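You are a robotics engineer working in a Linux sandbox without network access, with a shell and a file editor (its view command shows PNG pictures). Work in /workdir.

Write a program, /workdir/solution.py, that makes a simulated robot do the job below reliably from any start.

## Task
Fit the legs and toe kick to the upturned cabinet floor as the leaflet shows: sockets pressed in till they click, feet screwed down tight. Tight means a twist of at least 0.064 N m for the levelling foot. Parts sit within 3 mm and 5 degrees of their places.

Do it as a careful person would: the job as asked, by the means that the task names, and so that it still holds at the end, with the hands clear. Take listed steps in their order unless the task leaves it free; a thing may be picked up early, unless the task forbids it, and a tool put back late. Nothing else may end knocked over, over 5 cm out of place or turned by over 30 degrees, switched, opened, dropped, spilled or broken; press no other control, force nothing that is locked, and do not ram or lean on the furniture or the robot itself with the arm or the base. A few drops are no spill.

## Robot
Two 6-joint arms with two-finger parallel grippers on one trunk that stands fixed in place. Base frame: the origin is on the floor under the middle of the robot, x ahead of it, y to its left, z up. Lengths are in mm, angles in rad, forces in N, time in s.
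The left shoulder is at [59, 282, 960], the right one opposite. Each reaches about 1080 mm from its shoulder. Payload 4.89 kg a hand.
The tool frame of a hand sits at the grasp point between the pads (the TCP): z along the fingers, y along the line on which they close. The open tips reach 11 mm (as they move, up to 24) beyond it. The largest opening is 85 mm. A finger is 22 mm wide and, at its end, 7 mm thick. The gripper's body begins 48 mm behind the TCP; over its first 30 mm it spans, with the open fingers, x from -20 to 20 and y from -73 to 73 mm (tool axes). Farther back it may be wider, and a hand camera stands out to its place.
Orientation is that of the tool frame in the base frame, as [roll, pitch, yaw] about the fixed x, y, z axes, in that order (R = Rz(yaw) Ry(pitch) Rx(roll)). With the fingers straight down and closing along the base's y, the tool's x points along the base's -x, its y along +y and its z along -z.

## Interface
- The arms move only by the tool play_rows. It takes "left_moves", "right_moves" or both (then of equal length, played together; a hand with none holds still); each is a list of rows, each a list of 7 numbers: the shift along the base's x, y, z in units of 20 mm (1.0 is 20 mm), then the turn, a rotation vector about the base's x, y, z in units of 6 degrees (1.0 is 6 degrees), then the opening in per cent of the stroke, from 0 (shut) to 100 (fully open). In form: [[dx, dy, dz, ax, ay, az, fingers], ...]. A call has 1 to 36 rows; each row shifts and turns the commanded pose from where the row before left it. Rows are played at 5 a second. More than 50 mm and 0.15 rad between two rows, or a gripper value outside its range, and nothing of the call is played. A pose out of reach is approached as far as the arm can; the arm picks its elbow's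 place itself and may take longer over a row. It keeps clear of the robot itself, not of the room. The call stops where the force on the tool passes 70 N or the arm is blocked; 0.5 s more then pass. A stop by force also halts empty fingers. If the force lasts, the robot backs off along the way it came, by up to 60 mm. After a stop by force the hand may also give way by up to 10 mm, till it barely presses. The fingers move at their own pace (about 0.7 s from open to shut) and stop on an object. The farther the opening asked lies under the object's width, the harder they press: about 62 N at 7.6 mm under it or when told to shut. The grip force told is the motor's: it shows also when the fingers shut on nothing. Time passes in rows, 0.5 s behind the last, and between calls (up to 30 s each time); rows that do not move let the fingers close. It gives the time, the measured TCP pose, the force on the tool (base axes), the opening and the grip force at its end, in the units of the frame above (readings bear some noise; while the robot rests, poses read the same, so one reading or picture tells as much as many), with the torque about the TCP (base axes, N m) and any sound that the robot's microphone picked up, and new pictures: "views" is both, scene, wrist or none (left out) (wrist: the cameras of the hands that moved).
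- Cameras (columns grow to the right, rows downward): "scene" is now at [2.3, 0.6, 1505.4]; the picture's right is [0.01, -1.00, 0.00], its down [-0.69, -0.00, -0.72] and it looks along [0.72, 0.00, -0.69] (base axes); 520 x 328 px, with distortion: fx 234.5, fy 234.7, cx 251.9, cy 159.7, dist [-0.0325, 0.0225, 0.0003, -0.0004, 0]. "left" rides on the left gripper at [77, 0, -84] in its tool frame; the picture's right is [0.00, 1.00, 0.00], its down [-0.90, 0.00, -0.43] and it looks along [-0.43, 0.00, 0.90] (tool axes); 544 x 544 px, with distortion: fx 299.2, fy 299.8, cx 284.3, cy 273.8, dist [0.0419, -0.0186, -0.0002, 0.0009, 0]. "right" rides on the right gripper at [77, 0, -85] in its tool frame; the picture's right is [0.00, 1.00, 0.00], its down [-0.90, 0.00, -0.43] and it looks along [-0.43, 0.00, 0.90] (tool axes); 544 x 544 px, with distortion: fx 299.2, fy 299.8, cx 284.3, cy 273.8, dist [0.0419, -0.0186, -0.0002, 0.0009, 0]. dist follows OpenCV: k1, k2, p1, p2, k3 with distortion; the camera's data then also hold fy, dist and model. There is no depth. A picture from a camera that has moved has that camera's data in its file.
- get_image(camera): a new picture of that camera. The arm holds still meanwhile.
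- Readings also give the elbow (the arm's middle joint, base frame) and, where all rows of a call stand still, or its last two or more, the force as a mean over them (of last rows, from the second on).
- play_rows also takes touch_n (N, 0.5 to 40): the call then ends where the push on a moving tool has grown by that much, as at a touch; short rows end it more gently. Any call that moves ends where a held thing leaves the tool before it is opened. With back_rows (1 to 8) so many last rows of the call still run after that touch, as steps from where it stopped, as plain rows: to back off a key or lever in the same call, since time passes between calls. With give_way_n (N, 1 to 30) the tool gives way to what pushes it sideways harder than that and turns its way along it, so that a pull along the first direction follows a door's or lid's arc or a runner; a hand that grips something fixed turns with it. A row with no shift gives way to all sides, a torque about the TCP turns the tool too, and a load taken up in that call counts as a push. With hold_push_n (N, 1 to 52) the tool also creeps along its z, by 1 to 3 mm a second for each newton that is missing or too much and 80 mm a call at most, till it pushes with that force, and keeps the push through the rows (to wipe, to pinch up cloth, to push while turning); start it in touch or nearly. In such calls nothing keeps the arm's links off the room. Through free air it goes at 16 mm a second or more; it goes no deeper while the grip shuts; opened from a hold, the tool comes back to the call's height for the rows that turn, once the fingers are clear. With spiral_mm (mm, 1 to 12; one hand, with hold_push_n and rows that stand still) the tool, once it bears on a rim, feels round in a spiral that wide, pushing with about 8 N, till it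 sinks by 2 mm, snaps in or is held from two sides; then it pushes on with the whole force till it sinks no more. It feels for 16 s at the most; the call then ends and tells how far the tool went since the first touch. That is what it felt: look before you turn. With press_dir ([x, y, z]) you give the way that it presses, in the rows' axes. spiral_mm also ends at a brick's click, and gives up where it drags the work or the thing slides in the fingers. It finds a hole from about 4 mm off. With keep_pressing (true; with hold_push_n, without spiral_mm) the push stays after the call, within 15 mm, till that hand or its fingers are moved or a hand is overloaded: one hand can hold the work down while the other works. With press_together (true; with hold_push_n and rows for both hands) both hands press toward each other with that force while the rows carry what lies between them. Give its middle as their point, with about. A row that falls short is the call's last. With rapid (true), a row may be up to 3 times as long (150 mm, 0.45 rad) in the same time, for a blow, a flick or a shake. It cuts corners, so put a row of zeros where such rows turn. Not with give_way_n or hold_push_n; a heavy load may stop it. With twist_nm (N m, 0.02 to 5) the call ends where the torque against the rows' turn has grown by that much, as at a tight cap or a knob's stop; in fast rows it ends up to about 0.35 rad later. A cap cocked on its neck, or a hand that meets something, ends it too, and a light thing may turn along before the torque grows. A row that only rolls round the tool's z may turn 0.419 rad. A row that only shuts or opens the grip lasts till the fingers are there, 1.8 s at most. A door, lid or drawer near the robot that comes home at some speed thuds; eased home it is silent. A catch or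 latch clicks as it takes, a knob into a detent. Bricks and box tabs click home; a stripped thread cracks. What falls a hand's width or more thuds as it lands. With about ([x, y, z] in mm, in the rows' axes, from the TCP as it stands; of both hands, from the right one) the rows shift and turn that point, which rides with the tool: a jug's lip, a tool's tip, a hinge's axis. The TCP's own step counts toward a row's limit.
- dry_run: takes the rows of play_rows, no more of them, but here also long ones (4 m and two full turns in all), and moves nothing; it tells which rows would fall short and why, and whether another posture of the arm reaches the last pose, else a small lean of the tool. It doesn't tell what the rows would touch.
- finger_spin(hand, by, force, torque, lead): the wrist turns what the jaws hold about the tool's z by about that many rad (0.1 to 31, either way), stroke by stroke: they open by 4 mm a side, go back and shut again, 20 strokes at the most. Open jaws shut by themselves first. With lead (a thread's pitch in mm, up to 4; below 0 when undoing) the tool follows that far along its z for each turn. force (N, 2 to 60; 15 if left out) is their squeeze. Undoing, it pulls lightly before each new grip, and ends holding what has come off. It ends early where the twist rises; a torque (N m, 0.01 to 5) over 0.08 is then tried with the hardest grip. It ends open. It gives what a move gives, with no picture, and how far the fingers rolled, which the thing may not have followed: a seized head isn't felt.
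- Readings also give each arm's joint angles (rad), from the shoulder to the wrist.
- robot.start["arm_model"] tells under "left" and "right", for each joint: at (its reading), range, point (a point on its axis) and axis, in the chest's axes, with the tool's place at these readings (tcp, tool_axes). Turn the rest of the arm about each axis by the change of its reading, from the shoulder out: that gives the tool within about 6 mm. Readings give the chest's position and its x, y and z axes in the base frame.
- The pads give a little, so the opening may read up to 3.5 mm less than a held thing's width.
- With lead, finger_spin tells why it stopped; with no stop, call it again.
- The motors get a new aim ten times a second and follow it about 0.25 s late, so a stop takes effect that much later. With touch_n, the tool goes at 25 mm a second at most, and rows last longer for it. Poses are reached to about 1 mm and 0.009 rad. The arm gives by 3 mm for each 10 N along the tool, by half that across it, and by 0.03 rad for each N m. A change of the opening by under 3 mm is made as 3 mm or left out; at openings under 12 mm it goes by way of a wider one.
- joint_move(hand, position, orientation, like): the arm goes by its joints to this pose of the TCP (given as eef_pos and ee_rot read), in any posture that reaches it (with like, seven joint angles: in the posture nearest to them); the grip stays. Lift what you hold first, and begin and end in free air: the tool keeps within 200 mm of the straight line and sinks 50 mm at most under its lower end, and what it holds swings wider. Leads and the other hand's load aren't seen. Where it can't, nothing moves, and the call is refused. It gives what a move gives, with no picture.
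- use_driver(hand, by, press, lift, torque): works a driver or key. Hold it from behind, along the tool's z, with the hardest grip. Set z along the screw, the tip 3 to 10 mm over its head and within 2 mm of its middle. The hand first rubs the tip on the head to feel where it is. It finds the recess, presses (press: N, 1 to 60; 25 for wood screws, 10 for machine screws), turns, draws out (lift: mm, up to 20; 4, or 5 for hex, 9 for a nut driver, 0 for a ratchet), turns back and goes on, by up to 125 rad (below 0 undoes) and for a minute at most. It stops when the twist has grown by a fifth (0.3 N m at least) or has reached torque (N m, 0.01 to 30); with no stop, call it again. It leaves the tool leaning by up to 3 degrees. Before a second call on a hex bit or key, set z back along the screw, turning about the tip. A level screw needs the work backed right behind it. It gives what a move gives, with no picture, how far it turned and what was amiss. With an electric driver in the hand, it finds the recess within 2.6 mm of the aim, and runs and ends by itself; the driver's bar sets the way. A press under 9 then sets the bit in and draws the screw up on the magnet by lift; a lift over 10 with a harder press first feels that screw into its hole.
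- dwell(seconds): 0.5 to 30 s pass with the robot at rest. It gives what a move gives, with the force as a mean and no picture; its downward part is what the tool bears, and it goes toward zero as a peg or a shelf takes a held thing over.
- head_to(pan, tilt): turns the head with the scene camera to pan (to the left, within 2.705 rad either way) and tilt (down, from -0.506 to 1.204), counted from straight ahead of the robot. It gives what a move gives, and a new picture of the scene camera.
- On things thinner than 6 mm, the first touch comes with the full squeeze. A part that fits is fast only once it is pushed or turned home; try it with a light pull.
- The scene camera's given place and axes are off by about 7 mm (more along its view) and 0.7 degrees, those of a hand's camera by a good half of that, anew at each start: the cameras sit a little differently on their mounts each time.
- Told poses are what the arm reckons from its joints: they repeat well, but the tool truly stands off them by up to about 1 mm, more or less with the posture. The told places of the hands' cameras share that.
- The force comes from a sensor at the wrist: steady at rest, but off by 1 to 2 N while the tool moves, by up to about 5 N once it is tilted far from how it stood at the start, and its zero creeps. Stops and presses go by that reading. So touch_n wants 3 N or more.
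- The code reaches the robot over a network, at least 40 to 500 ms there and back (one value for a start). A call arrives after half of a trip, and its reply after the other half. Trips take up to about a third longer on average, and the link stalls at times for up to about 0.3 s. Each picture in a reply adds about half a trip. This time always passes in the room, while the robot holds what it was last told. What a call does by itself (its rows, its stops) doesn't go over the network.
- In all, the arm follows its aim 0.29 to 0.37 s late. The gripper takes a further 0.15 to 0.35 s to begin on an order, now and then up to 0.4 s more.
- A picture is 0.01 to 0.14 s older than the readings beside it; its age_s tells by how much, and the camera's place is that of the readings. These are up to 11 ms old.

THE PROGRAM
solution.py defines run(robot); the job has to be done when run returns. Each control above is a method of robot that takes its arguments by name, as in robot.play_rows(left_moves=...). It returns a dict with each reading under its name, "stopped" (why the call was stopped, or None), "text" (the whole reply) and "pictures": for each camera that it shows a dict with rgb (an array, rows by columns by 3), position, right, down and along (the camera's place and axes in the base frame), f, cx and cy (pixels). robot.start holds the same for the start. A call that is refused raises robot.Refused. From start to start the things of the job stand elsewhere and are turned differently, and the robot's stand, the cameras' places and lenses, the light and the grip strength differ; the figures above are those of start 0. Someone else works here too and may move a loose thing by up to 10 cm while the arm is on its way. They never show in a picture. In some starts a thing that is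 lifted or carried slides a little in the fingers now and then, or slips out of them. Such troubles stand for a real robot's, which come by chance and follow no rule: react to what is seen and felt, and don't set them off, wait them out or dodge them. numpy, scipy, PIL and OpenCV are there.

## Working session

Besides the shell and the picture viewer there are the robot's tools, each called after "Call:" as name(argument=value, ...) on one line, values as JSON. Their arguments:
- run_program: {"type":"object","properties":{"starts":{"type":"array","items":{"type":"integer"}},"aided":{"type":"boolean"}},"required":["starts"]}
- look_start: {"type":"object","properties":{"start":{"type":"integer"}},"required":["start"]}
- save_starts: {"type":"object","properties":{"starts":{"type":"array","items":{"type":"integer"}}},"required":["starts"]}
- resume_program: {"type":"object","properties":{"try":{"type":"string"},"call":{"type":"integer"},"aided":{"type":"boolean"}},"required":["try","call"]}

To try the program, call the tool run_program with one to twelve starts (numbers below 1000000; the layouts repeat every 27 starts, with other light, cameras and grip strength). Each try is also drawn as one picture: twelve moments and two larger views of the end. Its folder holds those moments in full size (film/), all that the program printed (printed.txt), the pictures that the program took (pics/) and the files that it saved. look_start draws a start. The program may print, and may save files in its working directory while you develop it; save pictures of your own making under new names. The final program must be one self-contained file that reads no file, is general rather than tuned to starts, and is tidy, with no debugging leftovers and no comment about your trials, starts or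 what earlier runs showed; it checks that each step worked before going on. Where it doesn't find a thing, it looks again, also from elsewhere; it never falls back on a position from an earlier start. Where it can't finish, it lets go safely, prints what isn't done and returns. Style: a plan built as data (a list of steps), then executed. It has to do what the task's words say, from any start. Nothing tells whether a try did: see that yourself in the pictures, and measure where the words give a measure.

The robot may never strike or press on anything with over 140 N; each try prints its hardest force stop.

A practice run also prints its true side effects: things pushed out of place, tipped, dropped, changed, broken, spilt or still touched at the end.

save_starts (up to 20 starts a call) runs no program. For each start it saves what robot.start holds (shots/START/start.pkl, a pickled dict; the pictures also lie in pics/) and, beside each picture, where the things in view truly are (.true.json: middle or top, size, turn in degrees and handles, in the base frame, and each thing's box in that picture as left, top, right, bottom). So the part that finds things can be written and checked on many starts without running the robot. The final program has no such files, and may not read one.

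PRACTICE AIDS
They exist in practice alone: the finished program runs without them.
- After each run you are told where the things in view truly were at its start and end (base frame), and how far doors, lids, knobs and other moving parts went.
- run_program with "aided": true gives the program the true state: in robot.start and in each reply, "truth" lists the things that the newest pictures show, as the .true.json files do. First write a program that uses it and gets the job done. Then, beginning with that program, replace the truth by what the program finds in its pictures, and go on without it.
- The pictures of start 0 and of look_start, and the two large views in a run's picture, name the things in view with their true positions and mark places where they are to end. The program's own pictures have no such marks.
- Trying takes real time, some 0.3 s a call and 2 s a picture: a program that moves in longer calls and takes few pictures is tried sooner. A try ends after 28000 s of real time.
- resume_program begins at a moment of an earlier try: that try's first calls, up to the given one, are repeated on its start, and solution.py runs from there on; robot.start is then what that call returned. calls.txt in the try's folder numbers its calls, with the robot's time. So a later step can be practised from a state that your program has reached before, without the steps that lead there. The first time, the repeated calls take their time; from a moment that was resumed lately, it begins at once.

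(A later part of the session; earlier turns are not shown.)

View /workdir/runs/003_start2/pics/000_left.png

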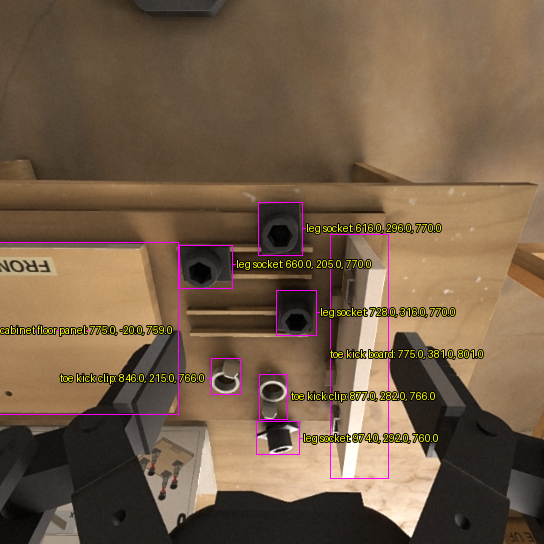

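View /workdir/runs/003_start2/pics/000_right.png

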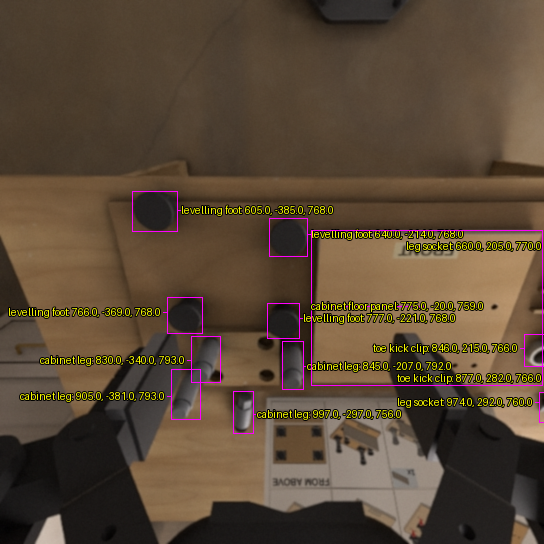

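```bash
mkdir -p /workdir/dev && cd /workdir && cat > dev/base.py <<'E'
import math, pickle
import numpy as np
import cv2
from scipy.spatial.transform import Rotation as Rot

DOWN = np.diag([-1.0, 1.0, -1.0])
def rz(a): return Rot.from_rotvec([0, 0, a]).as_matrix()
def ry(a): return Rot.from_rotvec([0, a, 0]).as_matrix()
def rx(a): return Rot.from_rotvec([a, 0, 0]).as_matrix()
rad = math.radians

class Arm:
    def __init__(self, robot, side):
        self.robot, self.side = robot, side
        self.take(robot.start)
        self.grip = 100.0
    def take(self, r):
        self.r = r
        s = self.side
        self.p = np.array(r[s + '_eef_pos'], float)
        self.R = Rot.from_euler('xyz', r[s + '_ee_rot']).as_matrix()
        self.f = np.array(r[s + '_force'], float)
        self.t = np.array(r[s + '_torque'], float)
        self.w = r[s + '_grip_width']
        return r
    def rows(self, p=None, R=None, grip=None, step=40.0, turn=0.14, hold=0):
        d = np.zeros(3) if p is None else np.array(p, float) - self.p
        w = np.zeros(3) if R is None else Rot.from_matrix(R @ self.R.T).as_rotvec()
        if grip is not None: self.grip = float(grip)
        n = max(1, math.ceil(np.linalg.norm(d) / step), math.ceil(np.linalg.norm(w) / turn))
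        row = [*(d / n / 20), *(w / n / rad(6)), self.grip]
        return [[float(v) for v in row]] * n + [[0, 0, 0, 0, 0, 0, self.grip]] * hold
    def play(self, rows, **kw):
        for i in range(0, len(rows), 36):
            r = self.take(self.robot.play_rows(**{self.side + '_moves': rows[i:i + 36]}, **kw))
            if r['stopped']: break
        return r
    def go(self, p=None, R=None, grip=None, step=40.0, turn=0.14, hold=0, **kw):
        return self.play(self.rows(p, R, grip, step, turn, hold), **kw)
    def say(self, tag=''):
        r = self.r
        print(tag, 't=%.1f' % r['clock'], 'p', self.p.round(1), 'rv', np.degrees(Rot.from_matrix(self.R @ DOWN.T).as_rotvec()).round(1), 'F', self.f.round(1), 'T', self.t.round(3), 'w', self.w, r[self.side + '_grip_force'], r['stopped'], {k: v for k, v in r.items() if 'sound' in k or 'heard' in k})
    def look(self):
        r = self.robot.get_image(camera=self.side)
        return r['pictures'][self.side]
    def cam_pose(self, target, dist, R):
        along = R @ np.array([-0.43, 0, 0.903])
        c = np.array(target, float) - dist * along
        return c - R @ np.array([77.0, 0, -84.0])

SHOTS = {}
def keep(name, pic):
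    SHOTS[name] = pic
    pickle.dump(SHOTS, open('shots.pkl', 'wb'))
E
cat > dev/e1.py <<'E'
def run(robot):
    L, Rr = Arm(robot, 'left'), Arm(robot, 'right')
    print(robot.start.get('truth'))
    # leaflet
    R = ry(rad(-40)) @ DOWN
    r = L.go([700, 100, 1050], R); print(r['text']); print([k for k in r])
    for i, (y, z, d) in enumerate([(-20, 870, 280), (70, 920, 190), (-20, 920, 190), (-110, 920, 190), (-110, 830, 190), (-20, 830, 190), (70, 830, 190)]):
        L.go(L.cam_pose([1040, y, z], d + 20, R), R); L.say('leaf')
        keep('leaf%d' % i, L.look())
    L.go([700, 100, 1000], DOWN)
    R = ry(rad(25)) @ DOWN
    L.go(L.cam_pose([825, -20, 768], 260, R), R); L.say(); keep('panel', L.look())
    L.go(L.cam_pose([755, 250, 768], 200, R), R); L.say(); keep('sock', L.look())
    L.go(L.cam_pose([910, 250, 768], 180, R), R); L.say(); keep('clip', L.look())
    L.go([750, 200, 950], DOWN)
    R = rz(rad(90)) @ ry(rad(-30)) @ DOWN
    L.go(L.cam_pose([825, 370, 800], 300, R) + [0, 0, 40], R); L.say(); keep('board', L.look())
    L.go(L.cam_pose([730, 370, 800], 200, R) + [0, 0, 20], R); L.say(); keep('board1', L.look())
    L.go(L.cam_pose([920, 370, 800], 200, R) + [0, 0, 20], R); L.say(); keep('board2', L.look())
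    L.go([700, 300, 1000], DOWN)
    Rr.go([600, -350, 1000], DOWN); keep('r0', Rr.look())
    R = ry(rad(-30)) @ DOWN
    Rr.go(Rr.cam_pose([790, -380, 790], 200, R), R); Rr.say(); keep('r1', Rr.look())
    Rr.go(Rr.cam_pose([660, -243, 770], 170, R), R); Rr.say(); keep('r2', Rr.look())
E
cat dev/base.py dev/e1.py > solution.py
```

```text
(no output)
```

Call:
run_program(starts=[0], aided=true)

```text
start 0: the program ran to its end; ended at 43 s after 36 calls; force stops 0; side effects: none; picture: runs/004_start0/film.png
truly, at the start (base frame, mm): toe kick board middle [825.0, 381.0, 801.0], turned 180.0 degrees; cabinet leg middle [851.0, -424.0, 793.0], turned 47.0 degrees; cabinet leg middle [880.0, -340.0, 793.0], turned -90.0 degrees; cabinet leg middle [787.0, -392.0, 793.0], turned -100.0 degrees; cabinet leg middle [993.0, -330.0, 793.0], turned 96.0 degrees; toe kick clip middle [905.0, 221.0, 766.0], turned -52.0 degrees; toe kick clip middle [923.0, 300.0, 766.0], turned -90.0 degrees; leg socket middle [710.0, 205.0, 770.0], turned -90.0 degrees; levelling foot middle [658.0, -243.0, 768.0], turned 33.0 degrees; leg socket middle [710.0, 300.0, 770.0], turned -90.0 degrees; levelling foot middle [668.0, -401.0, 768.0], turned -179.0 degrees; leg socket middle [800.0, 205.0, 770.0], turned -90.0 degrees; levelling foot middle [807.0, -273.0, 768.0], turned -12.0 degrees; leg socket middle [789.0, 317.0, 770.0], turned -157.0 degrees; levelling foot middle [988.0, -419.0, 768.0], turned 2.0 degrees; cabinet floor panel middle [825.0, -20.0, 759.0], turned -90.0 degrees
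truly, at the end (base frame, mm): toe kick board middle [825.0, 381.0, 801.0], turned 180.0 degrees; cabinet leg middle [880.0, -340.0, 793.0], turned -90.0 degrees; cabinet leg middle [787.0, -392.0, 793.0], turned -100.0 degrees; cabinet leg middle [993.0, -330.0, 793.0], turned 96.0 degrees; toe kick clip middle [905.0, 221.0, 766.0], turned -52.0 degrees; toe kick clip middle [923.0, 300.0, 766.0], turned -90.0 degrees; leg socket middle [710.0, 205.0, 770.0], turned -90.0 degrees; levelling foot middle [658.0, -243.0, 768.0], turned 33.0 degrees; leg socket middle [710.0, 300.0, 770.0], turned -90.0 degrees; levelling foot middle [668.0, -401.0, 768.0], turned -179.0 degrees; leg socket middle [800.0, 205.0, 770.0], turned -90.0 degrees; levelling foot middle [807.0, -273.0, 768.0], turned -12.0 degrees; leg socket middle [789.0, 317.0, 770.0], turned -157.0 degrees; levelling foot middle [988.0, -419.0, 768.0], turned 2.0 degrees; cabinet floor panel middle [825.0, -20.0, 759.0], turned -90.0 degrees; leg parts board middle [825.0, -20.0, 756.0], turned -90.0 degrees
que: [-0.01, -0.04, 0.0]
right_grip_width: 85.2
right_grip_force: 0.1
right_joint angles: [-0.812, -0.257, 0.0, 2.14, 1.881, 1.571, -0.812]
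right_elbow: [-9.1, -337.2, 1371.0]
left joints allow a turn about the tool's z of: [3.316, -2.793]
chest position: [-0.0, 0.0, 960.0]
chest axes: [[1.0, 0.0, 0.0], [0.0, 1.0, 0.0], [0.0, 0.0, 1.0]]
head pan, tilt: [0.007, 0.761]
['stopped', 'text', 'clock', 'left_eef_pos', 'left_ee_rot', 'left_force', 'left_torque', 'left_grip_width', 'left_grip_force', 'left_joint angles', 'left_elbow', 'right_eef_pos', 'right_ee_rot', 'right_force', 'right_torque', 'right_grip_width', 'right_grip_force', 'right_joint angles', 'right_elbow', "left joints allow a turn about the tool's z of", 'chest position', 'chest axes', 'head pan, tilt', 'truth', 'pictures']
leaf t=3.8 p [880.5 -19.9 979.9] rv [ -0.1 -39.9  -0. ] F [-1.8 -0.3 -1.2] T [ 0.01 -0.34  0.06] w 85.2 0.1 None {}
leaf t=5.5 p [962.2  70.8 992. ] rv [  0.3 -40.3  -0.2] F [-1.4 -0.2 -0.8] T [ 0.03 -0.26  0.08] w 85.2 0.1 None {}
leaf t=7.1 p [961.6 -20.1 992.5] rv [ -0.1 -39.8   0. ] F [-2.1 -0.2 -1.3] T [ 0.01 -0.37  0.06] w 85.2 0.0 None {}
leaf t=8.5 p [961.4 -69.9 991.8] rv [ -0.2 -40.1  -0.1] F [-1.9  0.6 -1.7] T [-0.08 -0.38  0.  ] w 85.2 0.1 None {}
leaf t=9.8 p [959.4 -82.5 962.4] rv [ -0.3 -40.3  -0.1] F [-1.7  0.9 -1.7] T [-0.09 -0.35 -0.03] w 85.2 0.0 None {}
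leaf t=11.4 p [962.4 -19.8 902.5] rv [ -0.3 -40.3  -0. ] F [-1.5 -0.7 -1.3] T [ 0.07 -0.3   0.11] w 85.2 0.0 None {}
leaf t=13.9 p [961.2  69.7 902.4] rv [  0.4 -39.7   0.2] F [-1.8 -0.9 -1.4] T [ 0.1  -0.37  0.13] w 85.2 0.1 None {}
 t=19.1 p [793.4  29.3 950.8] rv [-0.3 14.6  0.1] F [-0.3 -0.1  0.6] T [ 0.   -0.06 -0.01] w 85.2 0.1 None {}
 t=22.3 p [786.9 250.  860.6] rv [ 0.  25.  -0.4] F [-0.5 -0.5  0.6] T [ 0.05 -0.08 -0.04] w 85.2 0.0 None {}
 t=23.8 p [844.6 250.  851.8] rv [-0.  25.   0.1] F [-0.3  0.6  0.4] T [-0.1  -0.05  0.04] w 85.2 0.1 None {}
 t=29.0 p [825.3 231.1 976.5] rv [ 23.3 -23.3  87.5] F [-0.1 -0.5  0.3] T [ 0.03 -0.03 -0.01] w 85.2 0.1 None {}
 t=30.8 p [729.7 314.5 898.8] rv [ 23.6 -23.6  87.7] F [0.3 0.  0.6] T [-0.05  0.02  0.03] w 85.2 0.0 None {}
 t=33.0 p [920.2 314.  899. ] rv [ 23.6 -23.5  87.7] F [ 0.1 -0.5  0.3] T [0.04 0.01 0.  ] w 85.2 0.1 None {}
 t=40.7 p [ 733.8 -380.3  869.7] rv [  0.3 -29.7  -0. ] F [-0.5  1.1  1.5] T [-0.14  0.01 -0.04] w 85.2 0.1 None {}
 t=42.7 p [ 628.6 -242.9  831.6] rv [ -0.3 -30.6   0.1] F [ 0.  -0.2  1.6] T [0.05 0.1  0.05] w 85.2 0.1 None {}
```

```bash
cd /workdir && ls -R runs/004_start0 | head -80; cat runs/004_start0/calls.txt | head -20; head -c 3000 runs/004_start0/printed.txt
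```

```text
runs/004_start0:
calls.txt
film
film.png
pics
printed.txt
shots.pkl
solution.py

runs/004_start0/film:
00_0s.png
01_6s.png
02_6s.png
03_11s.png
04_17s.png
05_24s.png
06_24s.png
07_29s.png
08_36s.png
09_43s.png
10_43s.png
11_43s.png

runs/004_start0/pics:
000_left.json
000_left.png
000_right.json
000_right.png
000_scene.json
000_scene.png
003_left.json
003_left.png
006_left.json
006_left.png
008_left.json
008_left.png
010_left.json
010_left.png
012_left.json
012_left.png
015_left.json
015_left.png
017_left.json
017_left.png
021_left.json
021_left.png
023_left.json
023_left.png
026_left.json
026_left.png
030_left.json
030_left.png
032_left.json
032_left.png
034_left.json
034_left.png
038_right.json
038_right.png
040_right.json
040_right.png
043_right.json
043_right.png
1 1.8 s play_rows
2 3.8 s play_rows
3 3.9 s get_image
4 5.5 s play_rows
5 5.7 s get_image
6 7.1 s play_rows
7 7.2 s get_image
8 8.5 s play_rows
9 8.6 s get_image
10 9.8 s play_rows
11 9.9 s get_image
12 11.4 s play_rows
13 11.5 s get_image
14 13.9 s play_rows
15 14.0 s get_image
16 17.4 s play_rows
17 19.1 s play_rows
18 19.2 s get_image
19 22.3 s play_rows
20 22.4 s get_image
[{'name': 'toe kick board', 'centre': [825.0, 381.0, 801.0], 'size': [300.0, 24.0, 104.0], 'yaw': 180.0, 'tilt': 0, 'foot_top_z': [749.0, 853.0]}, {'name': 'cabinet leg', 'centre': [851.0, -424.0, 793.0], 'size': [32.0, 32.0, 85.0], 'yaw': 47.0, 'tilt': 0, 'foot_top_z': [750.0, 835.0]}, {'name': 'cabinet leg', 'centre': [880.0, -340.0, 793.0], 'size': [32.0, 32.0, 85.0], 'yaw': -90.0, 'tilt': 0, 'foot_top_z': [750.0, 835.0]}, {'name': 'cabinet leg', 'centre': [787.0, -392.0, 793.0], 'size': [32.0, 32.0, 85.0], 'yaw': -100.0, 'tilt': 0, 'foot_top_z': [750.0, 835.0]}, {'name': 'cabinet leg', 'centre': [993.0, -330.0, 793.0],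 'size': [32.0, 32.0, 85.0], 'yaw': 96.0, 'tilt': 0, 'foot_top_z': [750.0, 835.0]}, {'name': 'toe kick clip', 'centre': [905.0, 221.0, 766.0], 'size': [42.0, 56.0, 34.0], 'yaw': -52.0, 'tilt': 0, 'foot_top_z': [749.0, 783.0]}, {'name': 'toe kick clip', 'centre': [923.0, 300.0, 766.0], 'size': [42.0, 56.0, 34.0], 'yaw': -90.0, 'tilt': 0, 'foot_top_z': [749.0, 783.0]}, {'name': 'leg socket', 'centre': [710.0, 205.0, 770.0], 'size': [60.0, 48.0, 40.0], 'yaw': -90.0, 'tilt': 0, 'foot_top_z': [750.0, 790.0]}, {'name': 'levelling foot', 'centre': [658.0, -243.0, 768.0], 'size': [50.0, 50.0, 36.0], 'yaw': 33.0, 'tilt': 0, 'foot_top_z': [750.0, 786.0]}, {'name': 'leg socket', 'centre': [710.0, 300.0, 770.0], 'size': [60.0, 48.0, 40.0], 'yaw': -90.0, 'tilt': 0, 'foot_top_z': [750.0, 790.0]}, {'name': 'levelling foot', 'centre': [668.0, -401.0, 768.0], 'size': [50.0, 50.0, 36.0], 'yaw': -179.0, 'tilt': 0, 'foot_top_z': [750.0, 786.0]}, {'name': 'leg socket', 'centre': [800.0, 205.0, 770.0], 'size': [60.0, 48.0, 40.0], 'yaw': -90.0, 'tilt': 0, 'foot_top_z': [750.0, 790.0]}, {'name': 'levelling foot', 'centre': [807.0, -273.0, 768.0], 'size': [50.0, 50.0, 36.0], 'yaw': -12.0, 'tilt': 0, 'foot_top_z': [750.0, 786.0]}, {'name': 'leg socket', 'centre': [789.0, 317.0, 770.0], 'size': [60.0, 48.0, 40.0], 'yaw': -157.0, 'tilt': 0, 'foot_top_z': [750.0, 790.0]}, {'name': 'levelling foot', 'centre': [988.0, -419.0, 768.0], 'size': [50.0, 50.0, 36.0], 'yaw': 2.0, 'tilt': 0, 'foot_top_z': [750.0, 786.0]}, {'name': 'cabinet floor panel', 'centre': [825.0, -20.0, 759.0], 'size': [300.0, 270.0, 18.0], 'yaw': -90.0, 'tilt': 0, 'foot_top_z': [749.0, 768.0]}]
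clock: 1.8
left_eef_pos: [699.0, 100.1, 1050.2]
left_ee_rot: [-3.137, 0.696, -3.136]
left_force: [-1.3, -0.8, -1.6]
left_torque: [0.08, -0.32, 0.1]
left_grip_width: 85.2
left_grip_force: 0.0
left_joint angles: [0.351, 0.337, 0.0, 1.73, 2.733, 1.791, 0.278]
left_elbow: [190.0, 364.9, 1361.0]
right_eef_pos: [408.2, -592.6, 1008.4]
right_ee_rot: [3.141, -0.002, 3.142]
right_force: [-0.3, 0.0, 0.0]
right_torque: [-0.01, -0.04, 0.0]
right_grip_width: 85.2
right_grip_force: 0.1
right_joint angles: [-0.812, -0.257, 0.0, 2.14, 1.881, 1.571, -0.812]
right_elbow: [-9.1, -337.2, 1371.0]
left joints allow a turn about the tool's z of: [3.316, -2.793]
chest position: [-0.0, 0.0, 960.0]
chest axes: [[1.0, 0.0, 0.0]
```

View /workdir/runs/004_start0/film.png

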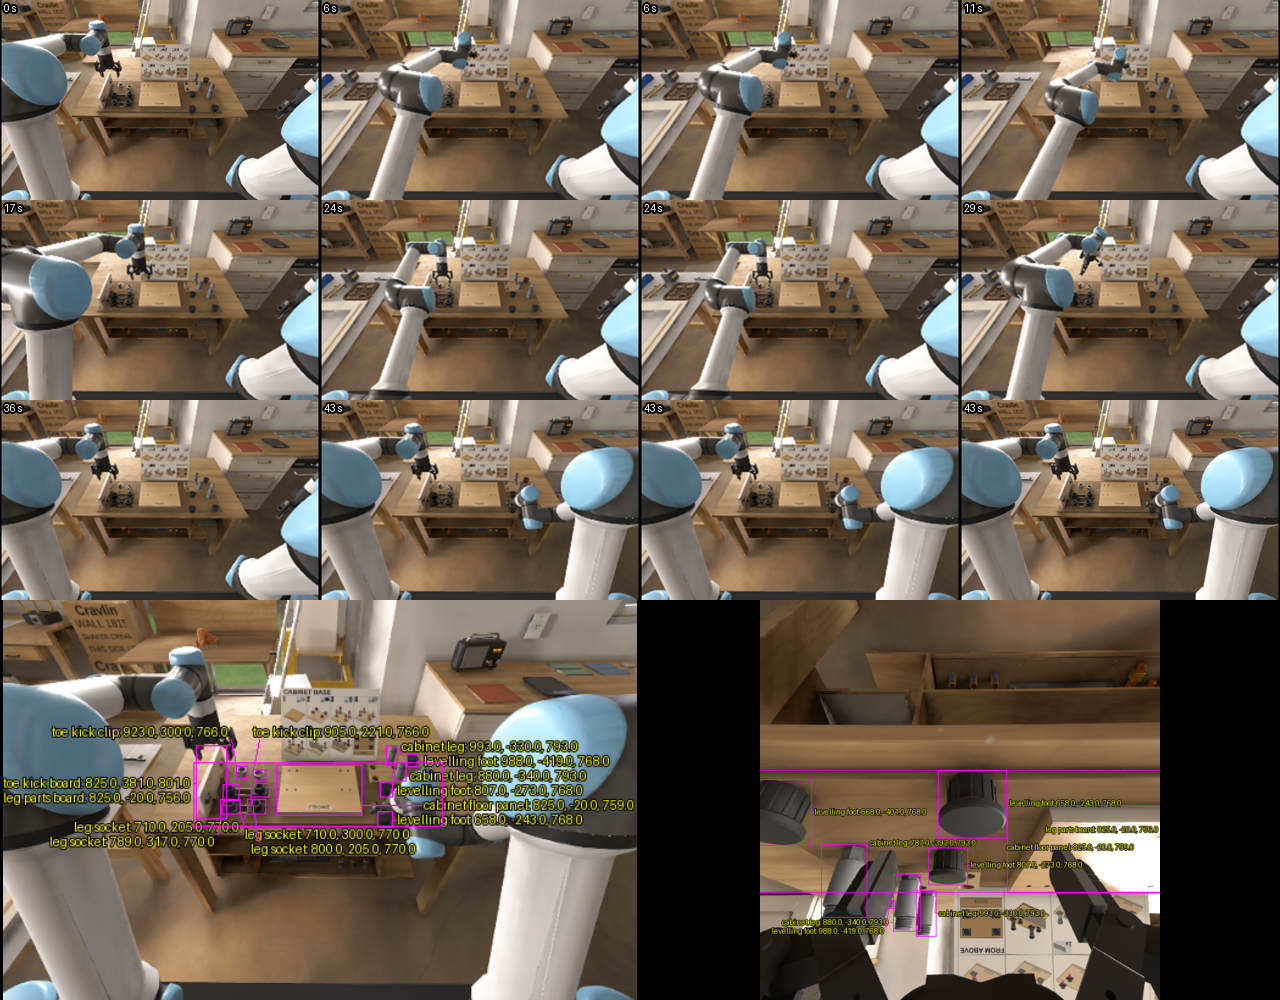

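```bash
cd /workdir && cat > dev/show.py <<'E'
import sys,pickle,cv2,numpy as np
# usage: show.py run scale cols name...
run,scale,cols=sys.argv[1],float(sys.argv[2]),int(sys.argv[3])
import glob
d=glob.glob(f'/workdir/runs/{run}*')[0]
S=pickle.load(open(d+'/shots.pkl','rb'))
names=sys.argv[4:] or list(S)
ims=[]
for n in names:
    im=np.ascontiguousarray(S[n]['rgb'][::-1,::-1,::-1])
    im=cv2.resize(im,None,fx=scale,fy=scale,interpolation=cv2.INTER_CUBIC)
    cv2.putText(im,n,(5,20),0,0.7,(0,255,255),2)
    ims.append(im)
while len(ims)%cols: ims.append(np.zeros_like(ims[0]))
cv2.imwrite('/workdir/v.png',np.vstack([np.hstack(ims[i:i+cols]) for i in range(0,len(ims),cols)]))
E
python3 dev/show.py 004 1.7 2 leaf0 leaf1 leaf2 leaf3; cp v.png v1.png; python3 dev/show.py 004 1.7 2 leaf4 leaf5 leaf6 panel; cp v.png v2.png
```

```text
(no output)
```

View /workdir/v1.png

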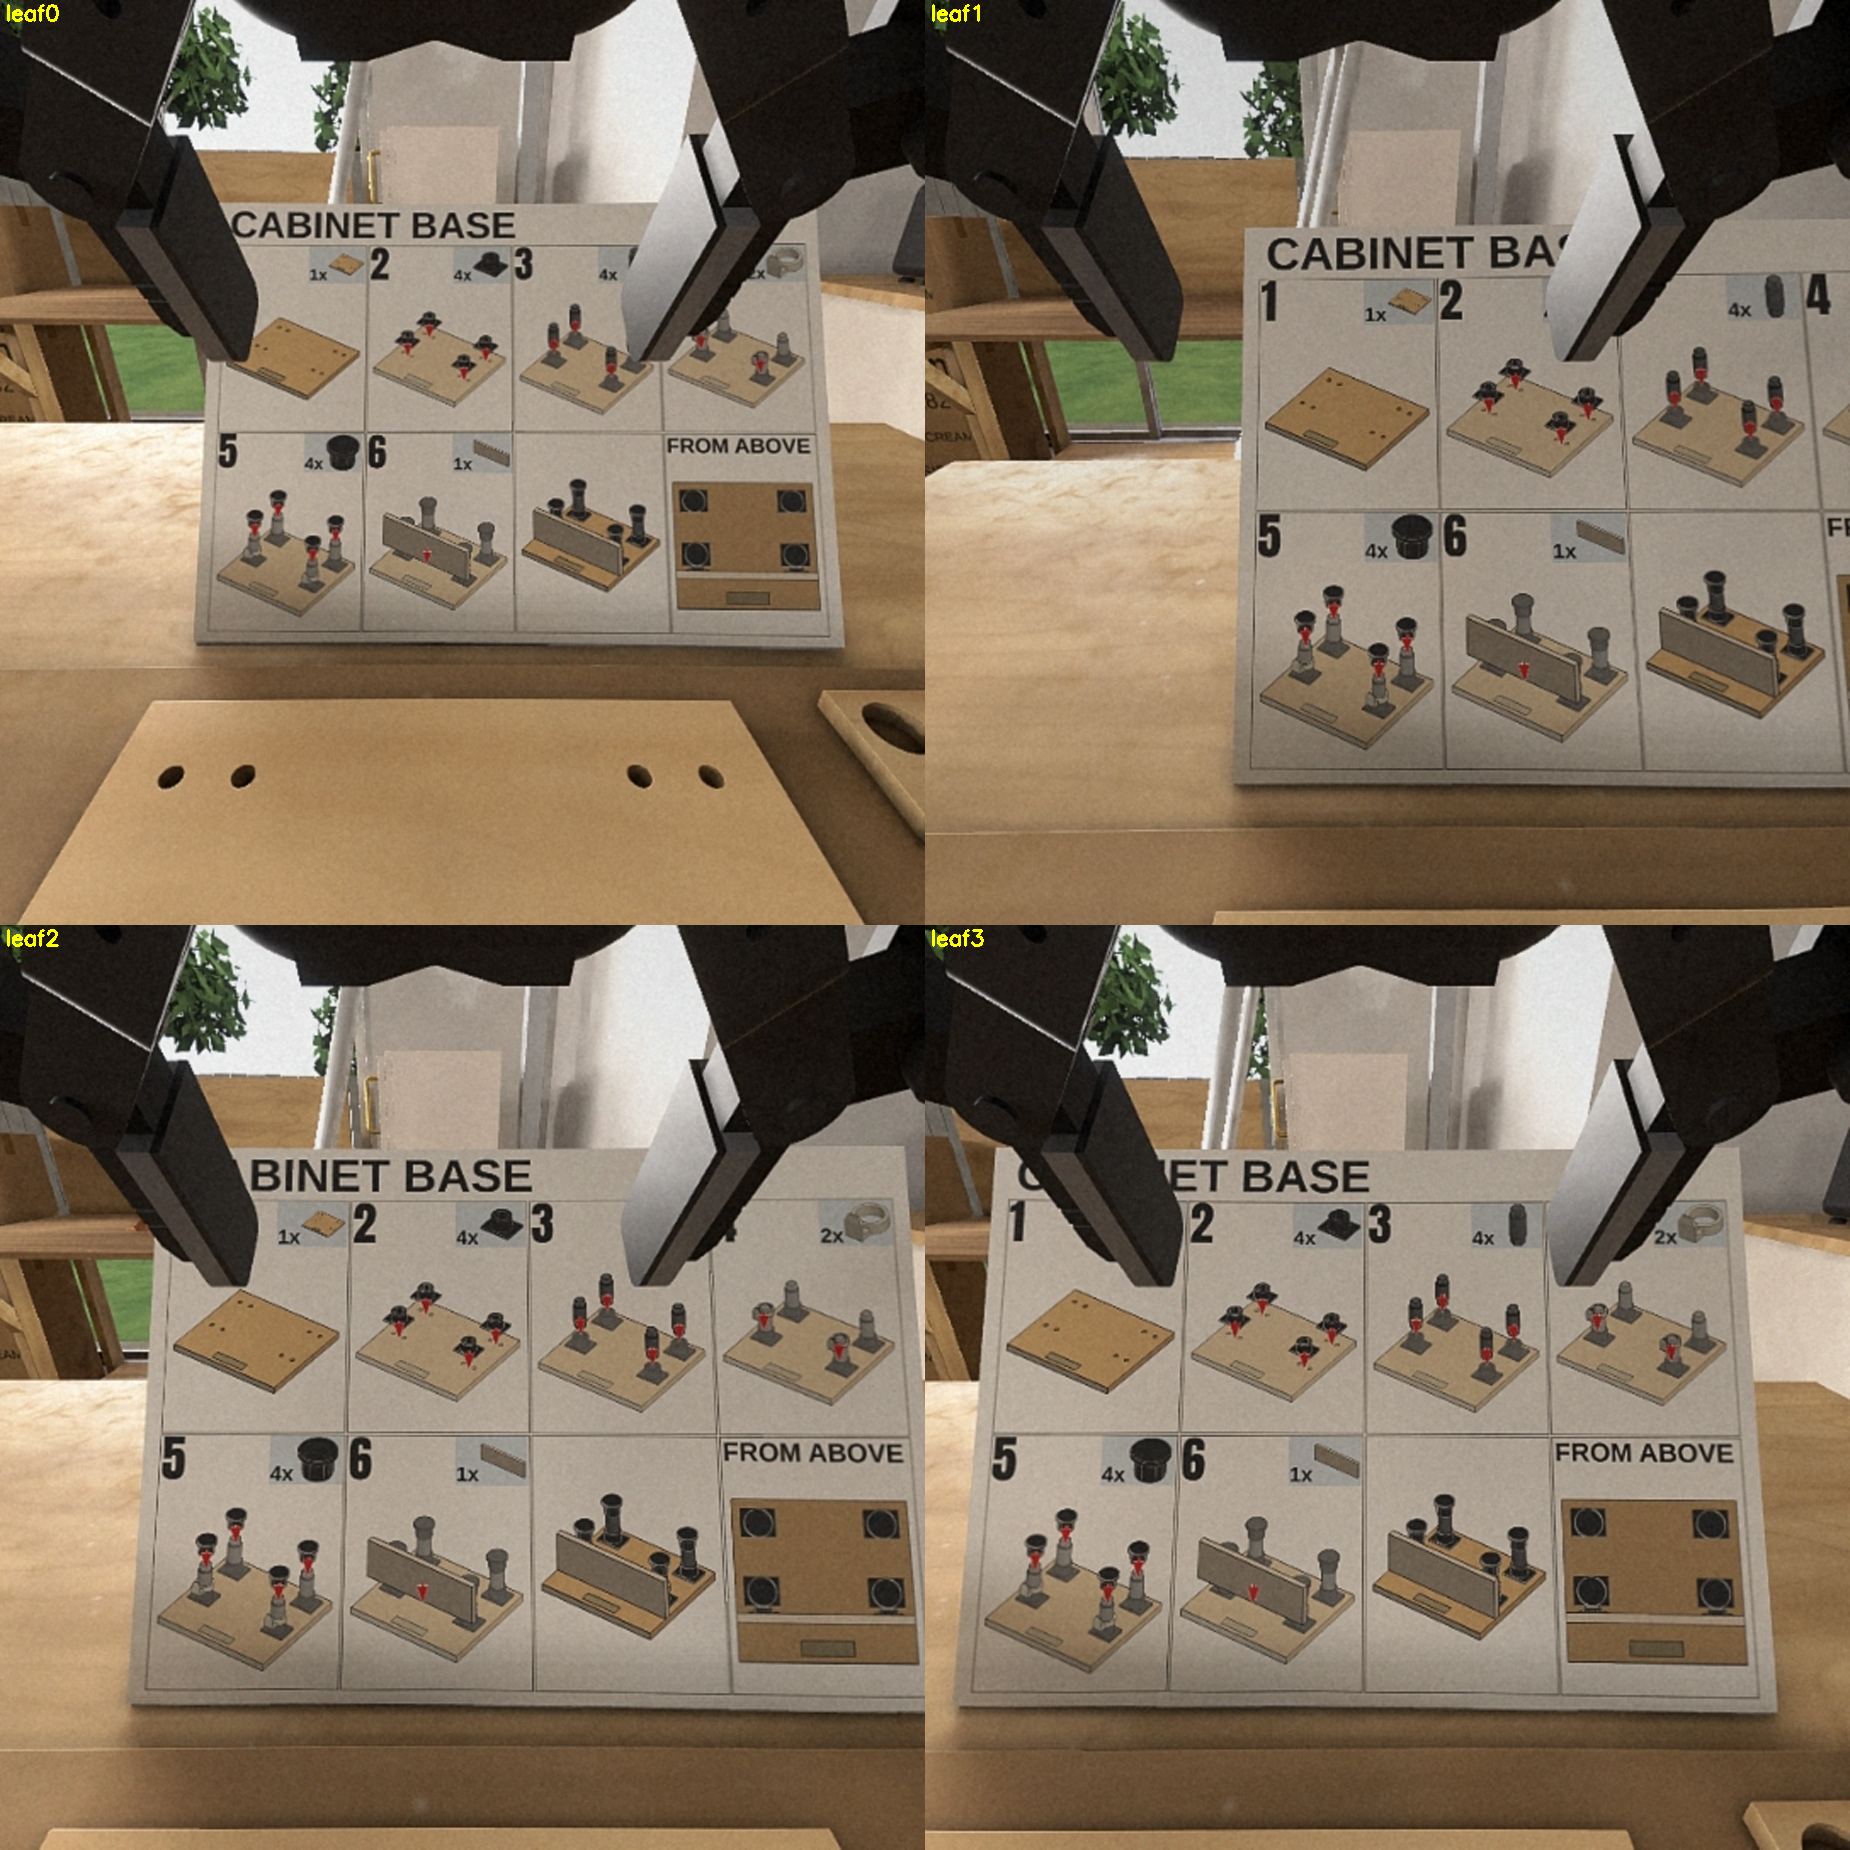

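View /workdir/v2.png

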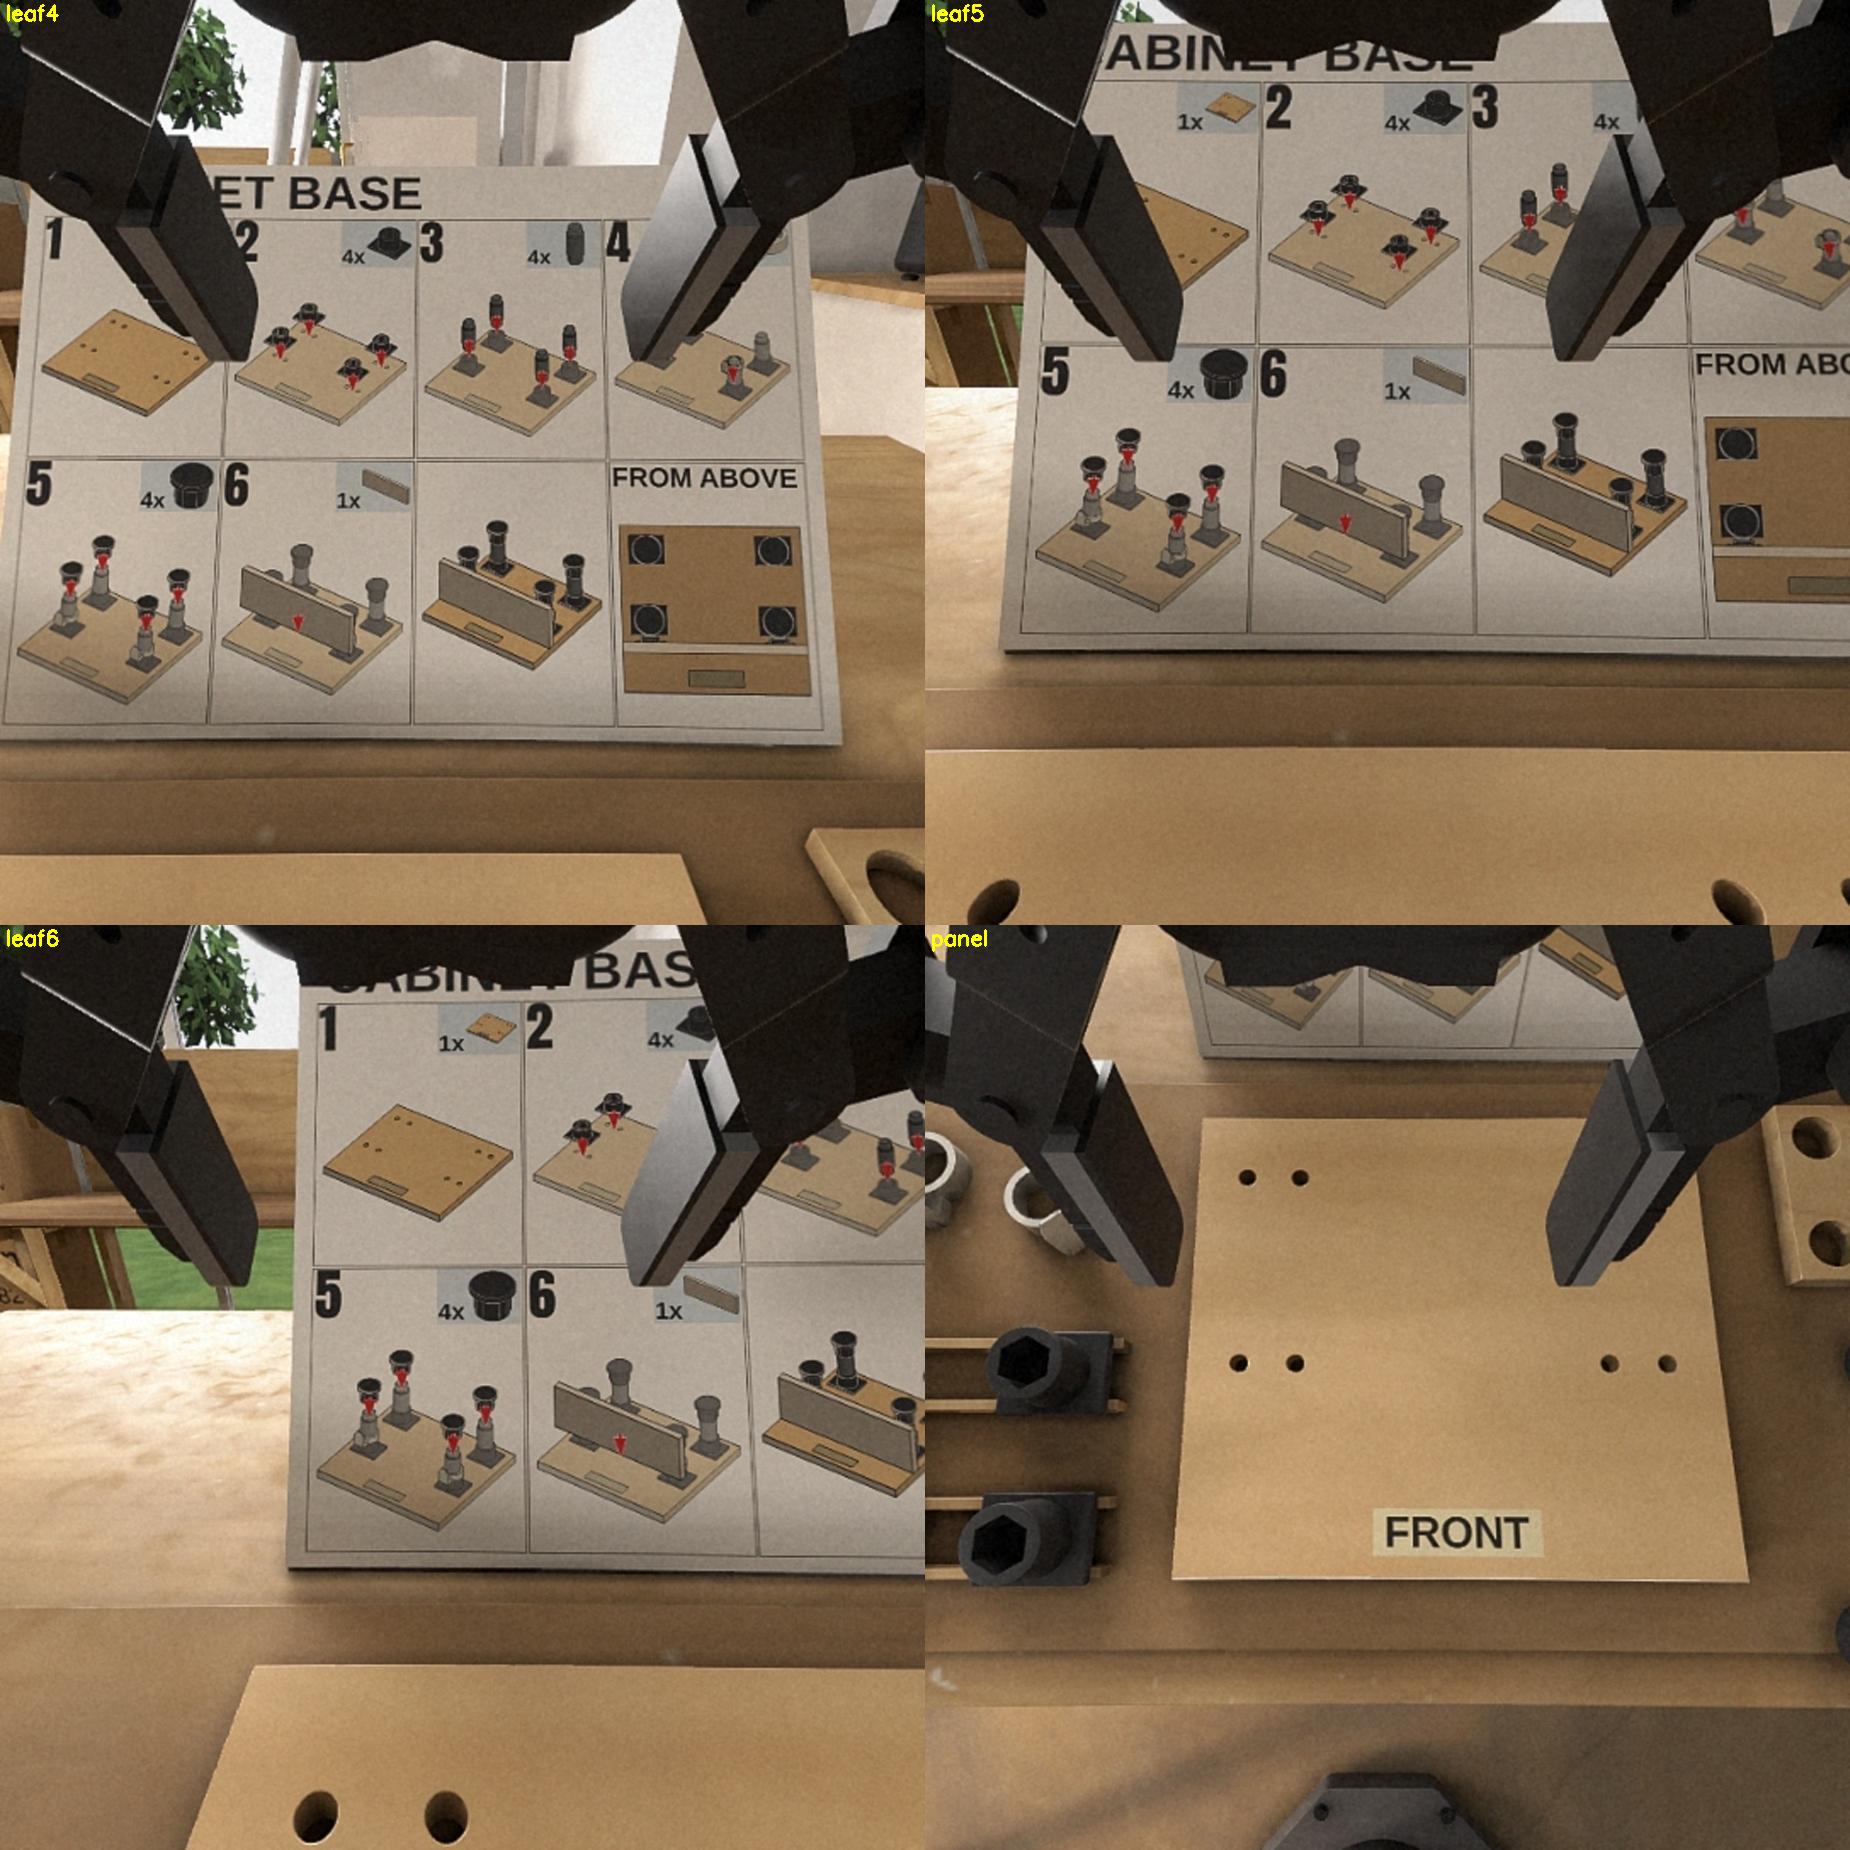

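```bash
cd /workdir && python3 dev/show.py 004 1.1 3 sock clip board board1 board2 r1
```

```text
(no output)
```

View /workdir/v.png

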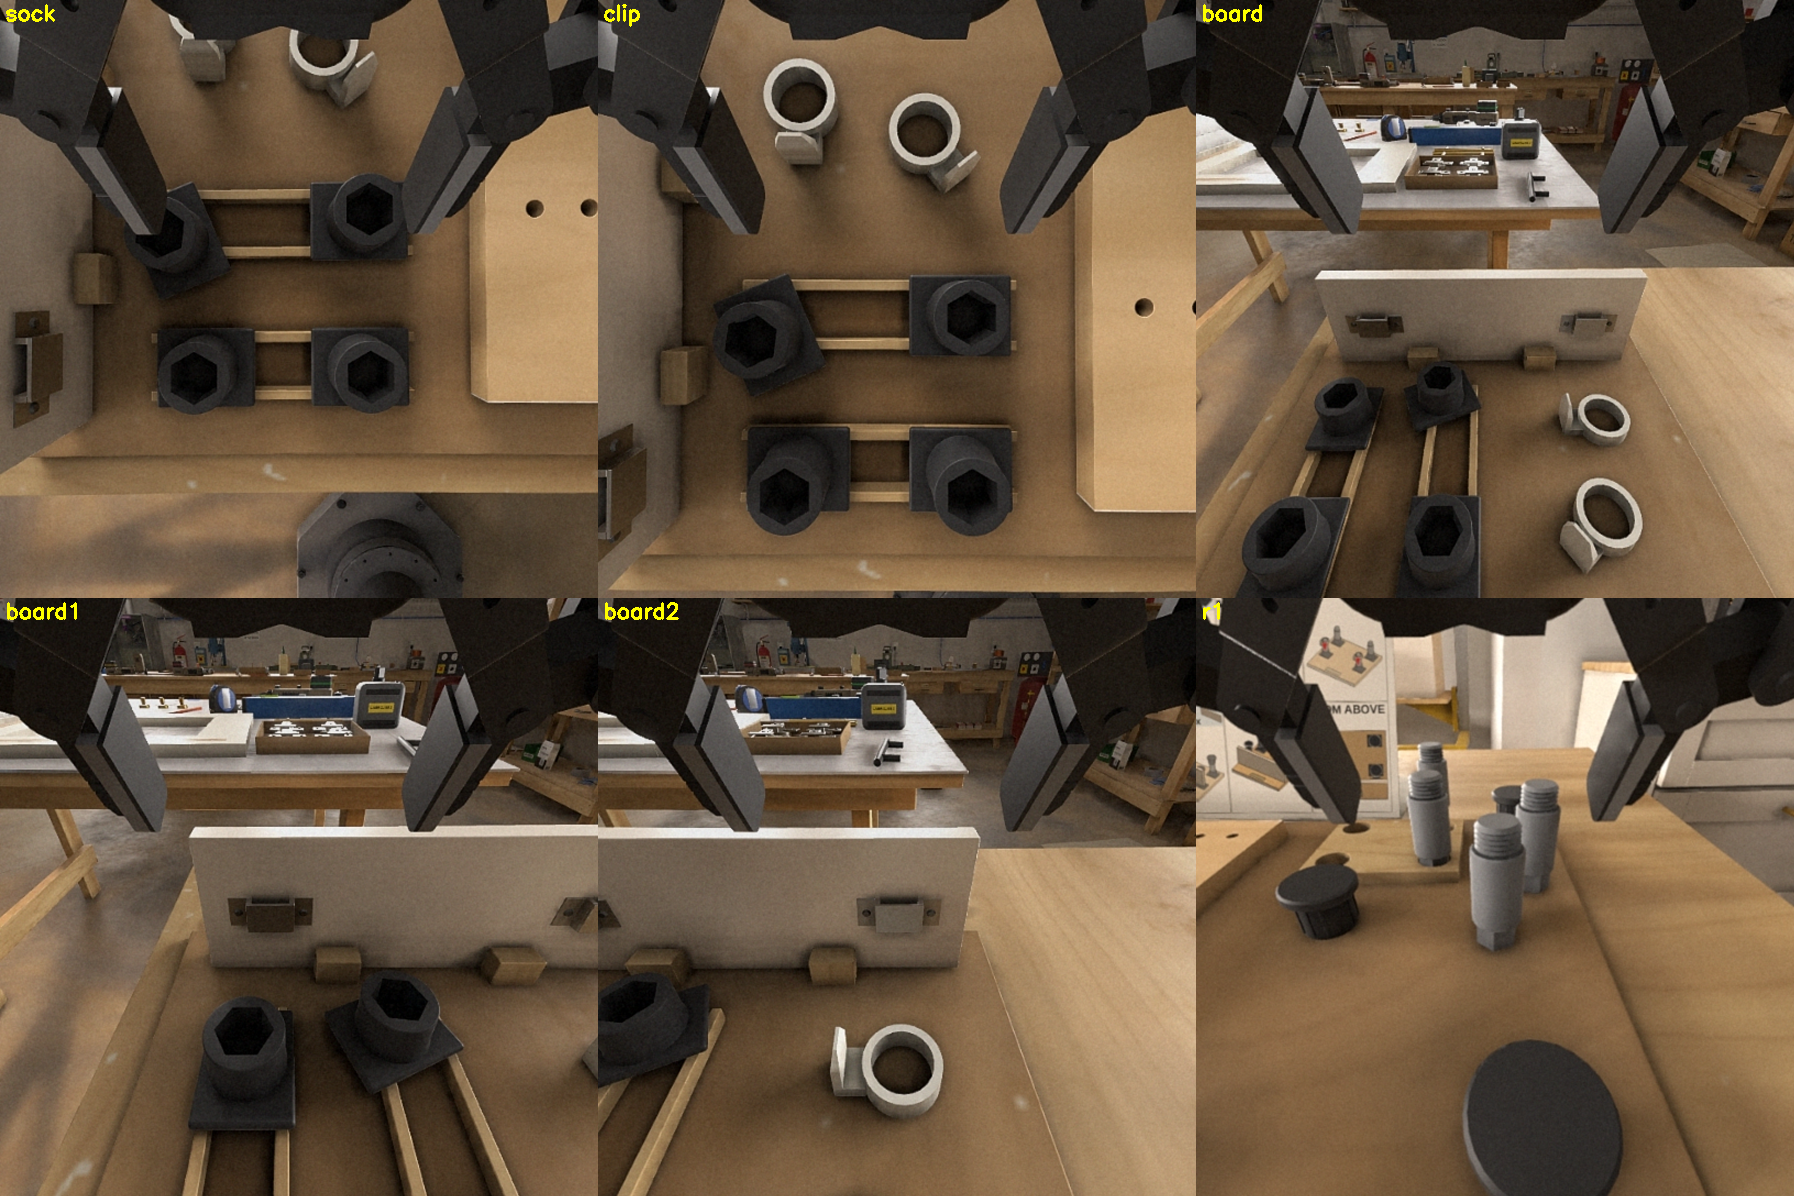

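```bash
cd /workdir && cat >> dev/base.py <<'E'
def shot(A, name):
    r = A.robot.get_image(camera=A.side)
    pic = dict(r['pictures'][A.side]); pic['p'] = np.array(r.get(A.side + '_eef_pos', A.p)); pic['rot'] = r.get(A.side + '_ee_rot'); pic['R'] = A.R.copy(); pic['truth'] = r.get('truth'); pic['w'] = A.w
    keep(name, pic)
    return r
def tool(yaw=0, lean=0, roll=0):
    return rz(rad(yaw)) @ ry(rad(-lean)) @ rx(rad(roll)) @ DOWN
def aim(A, target, dist, R, up=15):
    along = R @ (ry(rad(up)) @ np.array([-0.43, 0, 0.903]))
    return np.array(target, float) - dist * along - R @ np.array([77.0, 0, -84.0])
E
cat > dev/e2.py <<'E'
def run(robot):
    L, Rr = Arm(robot, 'left'), Arm(robot, 'right')
    for A, sg in ((L, 1), (Rr, -1)):
        A.go([650, sg * 250, 1000], DOWN)
        for i, (yaw, lean, d) in enumerate([(0, 0, 300), (-45, 0, 280), (-90, 0, 280), (-90, 0, 220), (0, 15, 230), (45, 0, 280), (90, 0, 300), (90, 0, 220), (0, 0, 200)]):
            R = tool(sg * yaw, lean)
            A.go(aim(A, [875, -20 + sg * 30, 768], d, R, 5), R); A.say('cal')
            r = shot(A, A.side + 'cal%d' % i)
        print(r['text'], list(r))
        A.go([650, sg * 350, 1000], DOWN)
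    def views(A, name, c, lst):
        for i, (yaw, lean, d) in enumerate(lst):
            R = tool(yaw, lean)
            p = aim(A, c, d, R, 3)
            A.go([p[0], p[1], max(A.p[2], p[2], 880)], R)
            A.go(p, R); A.say(name); shot(A, name + str(i))
            A.go(A.p + [0, 0, max(0, 890 - A.p[2])])
    views(L, 'sock', [710, 205, 775], [(0, 0, 150), (0, 45, 150), (90, 0, 150), (90, 40, 160)])
    views(L, 'clip', [923, 300, 766], [(0, 0, 150), (0, 35, 160), (90, 0, 150), (90, 40, 150)])
    L.go([650, 350, 1000], DOWN)
    views(Rr, 'foot', [658, -243, 770], [(0, 0, 150), (0, 55, 160), (45, 50, 160)])
    views(Rr, 'leg', [787, -392, 795], [(0, 0, 200), (45, 45, 170), (90, 50, 160), (0, 40, 190)])
E
cat dev/base.py dev/e2.py > solution.py
```

```text
(no output)
```

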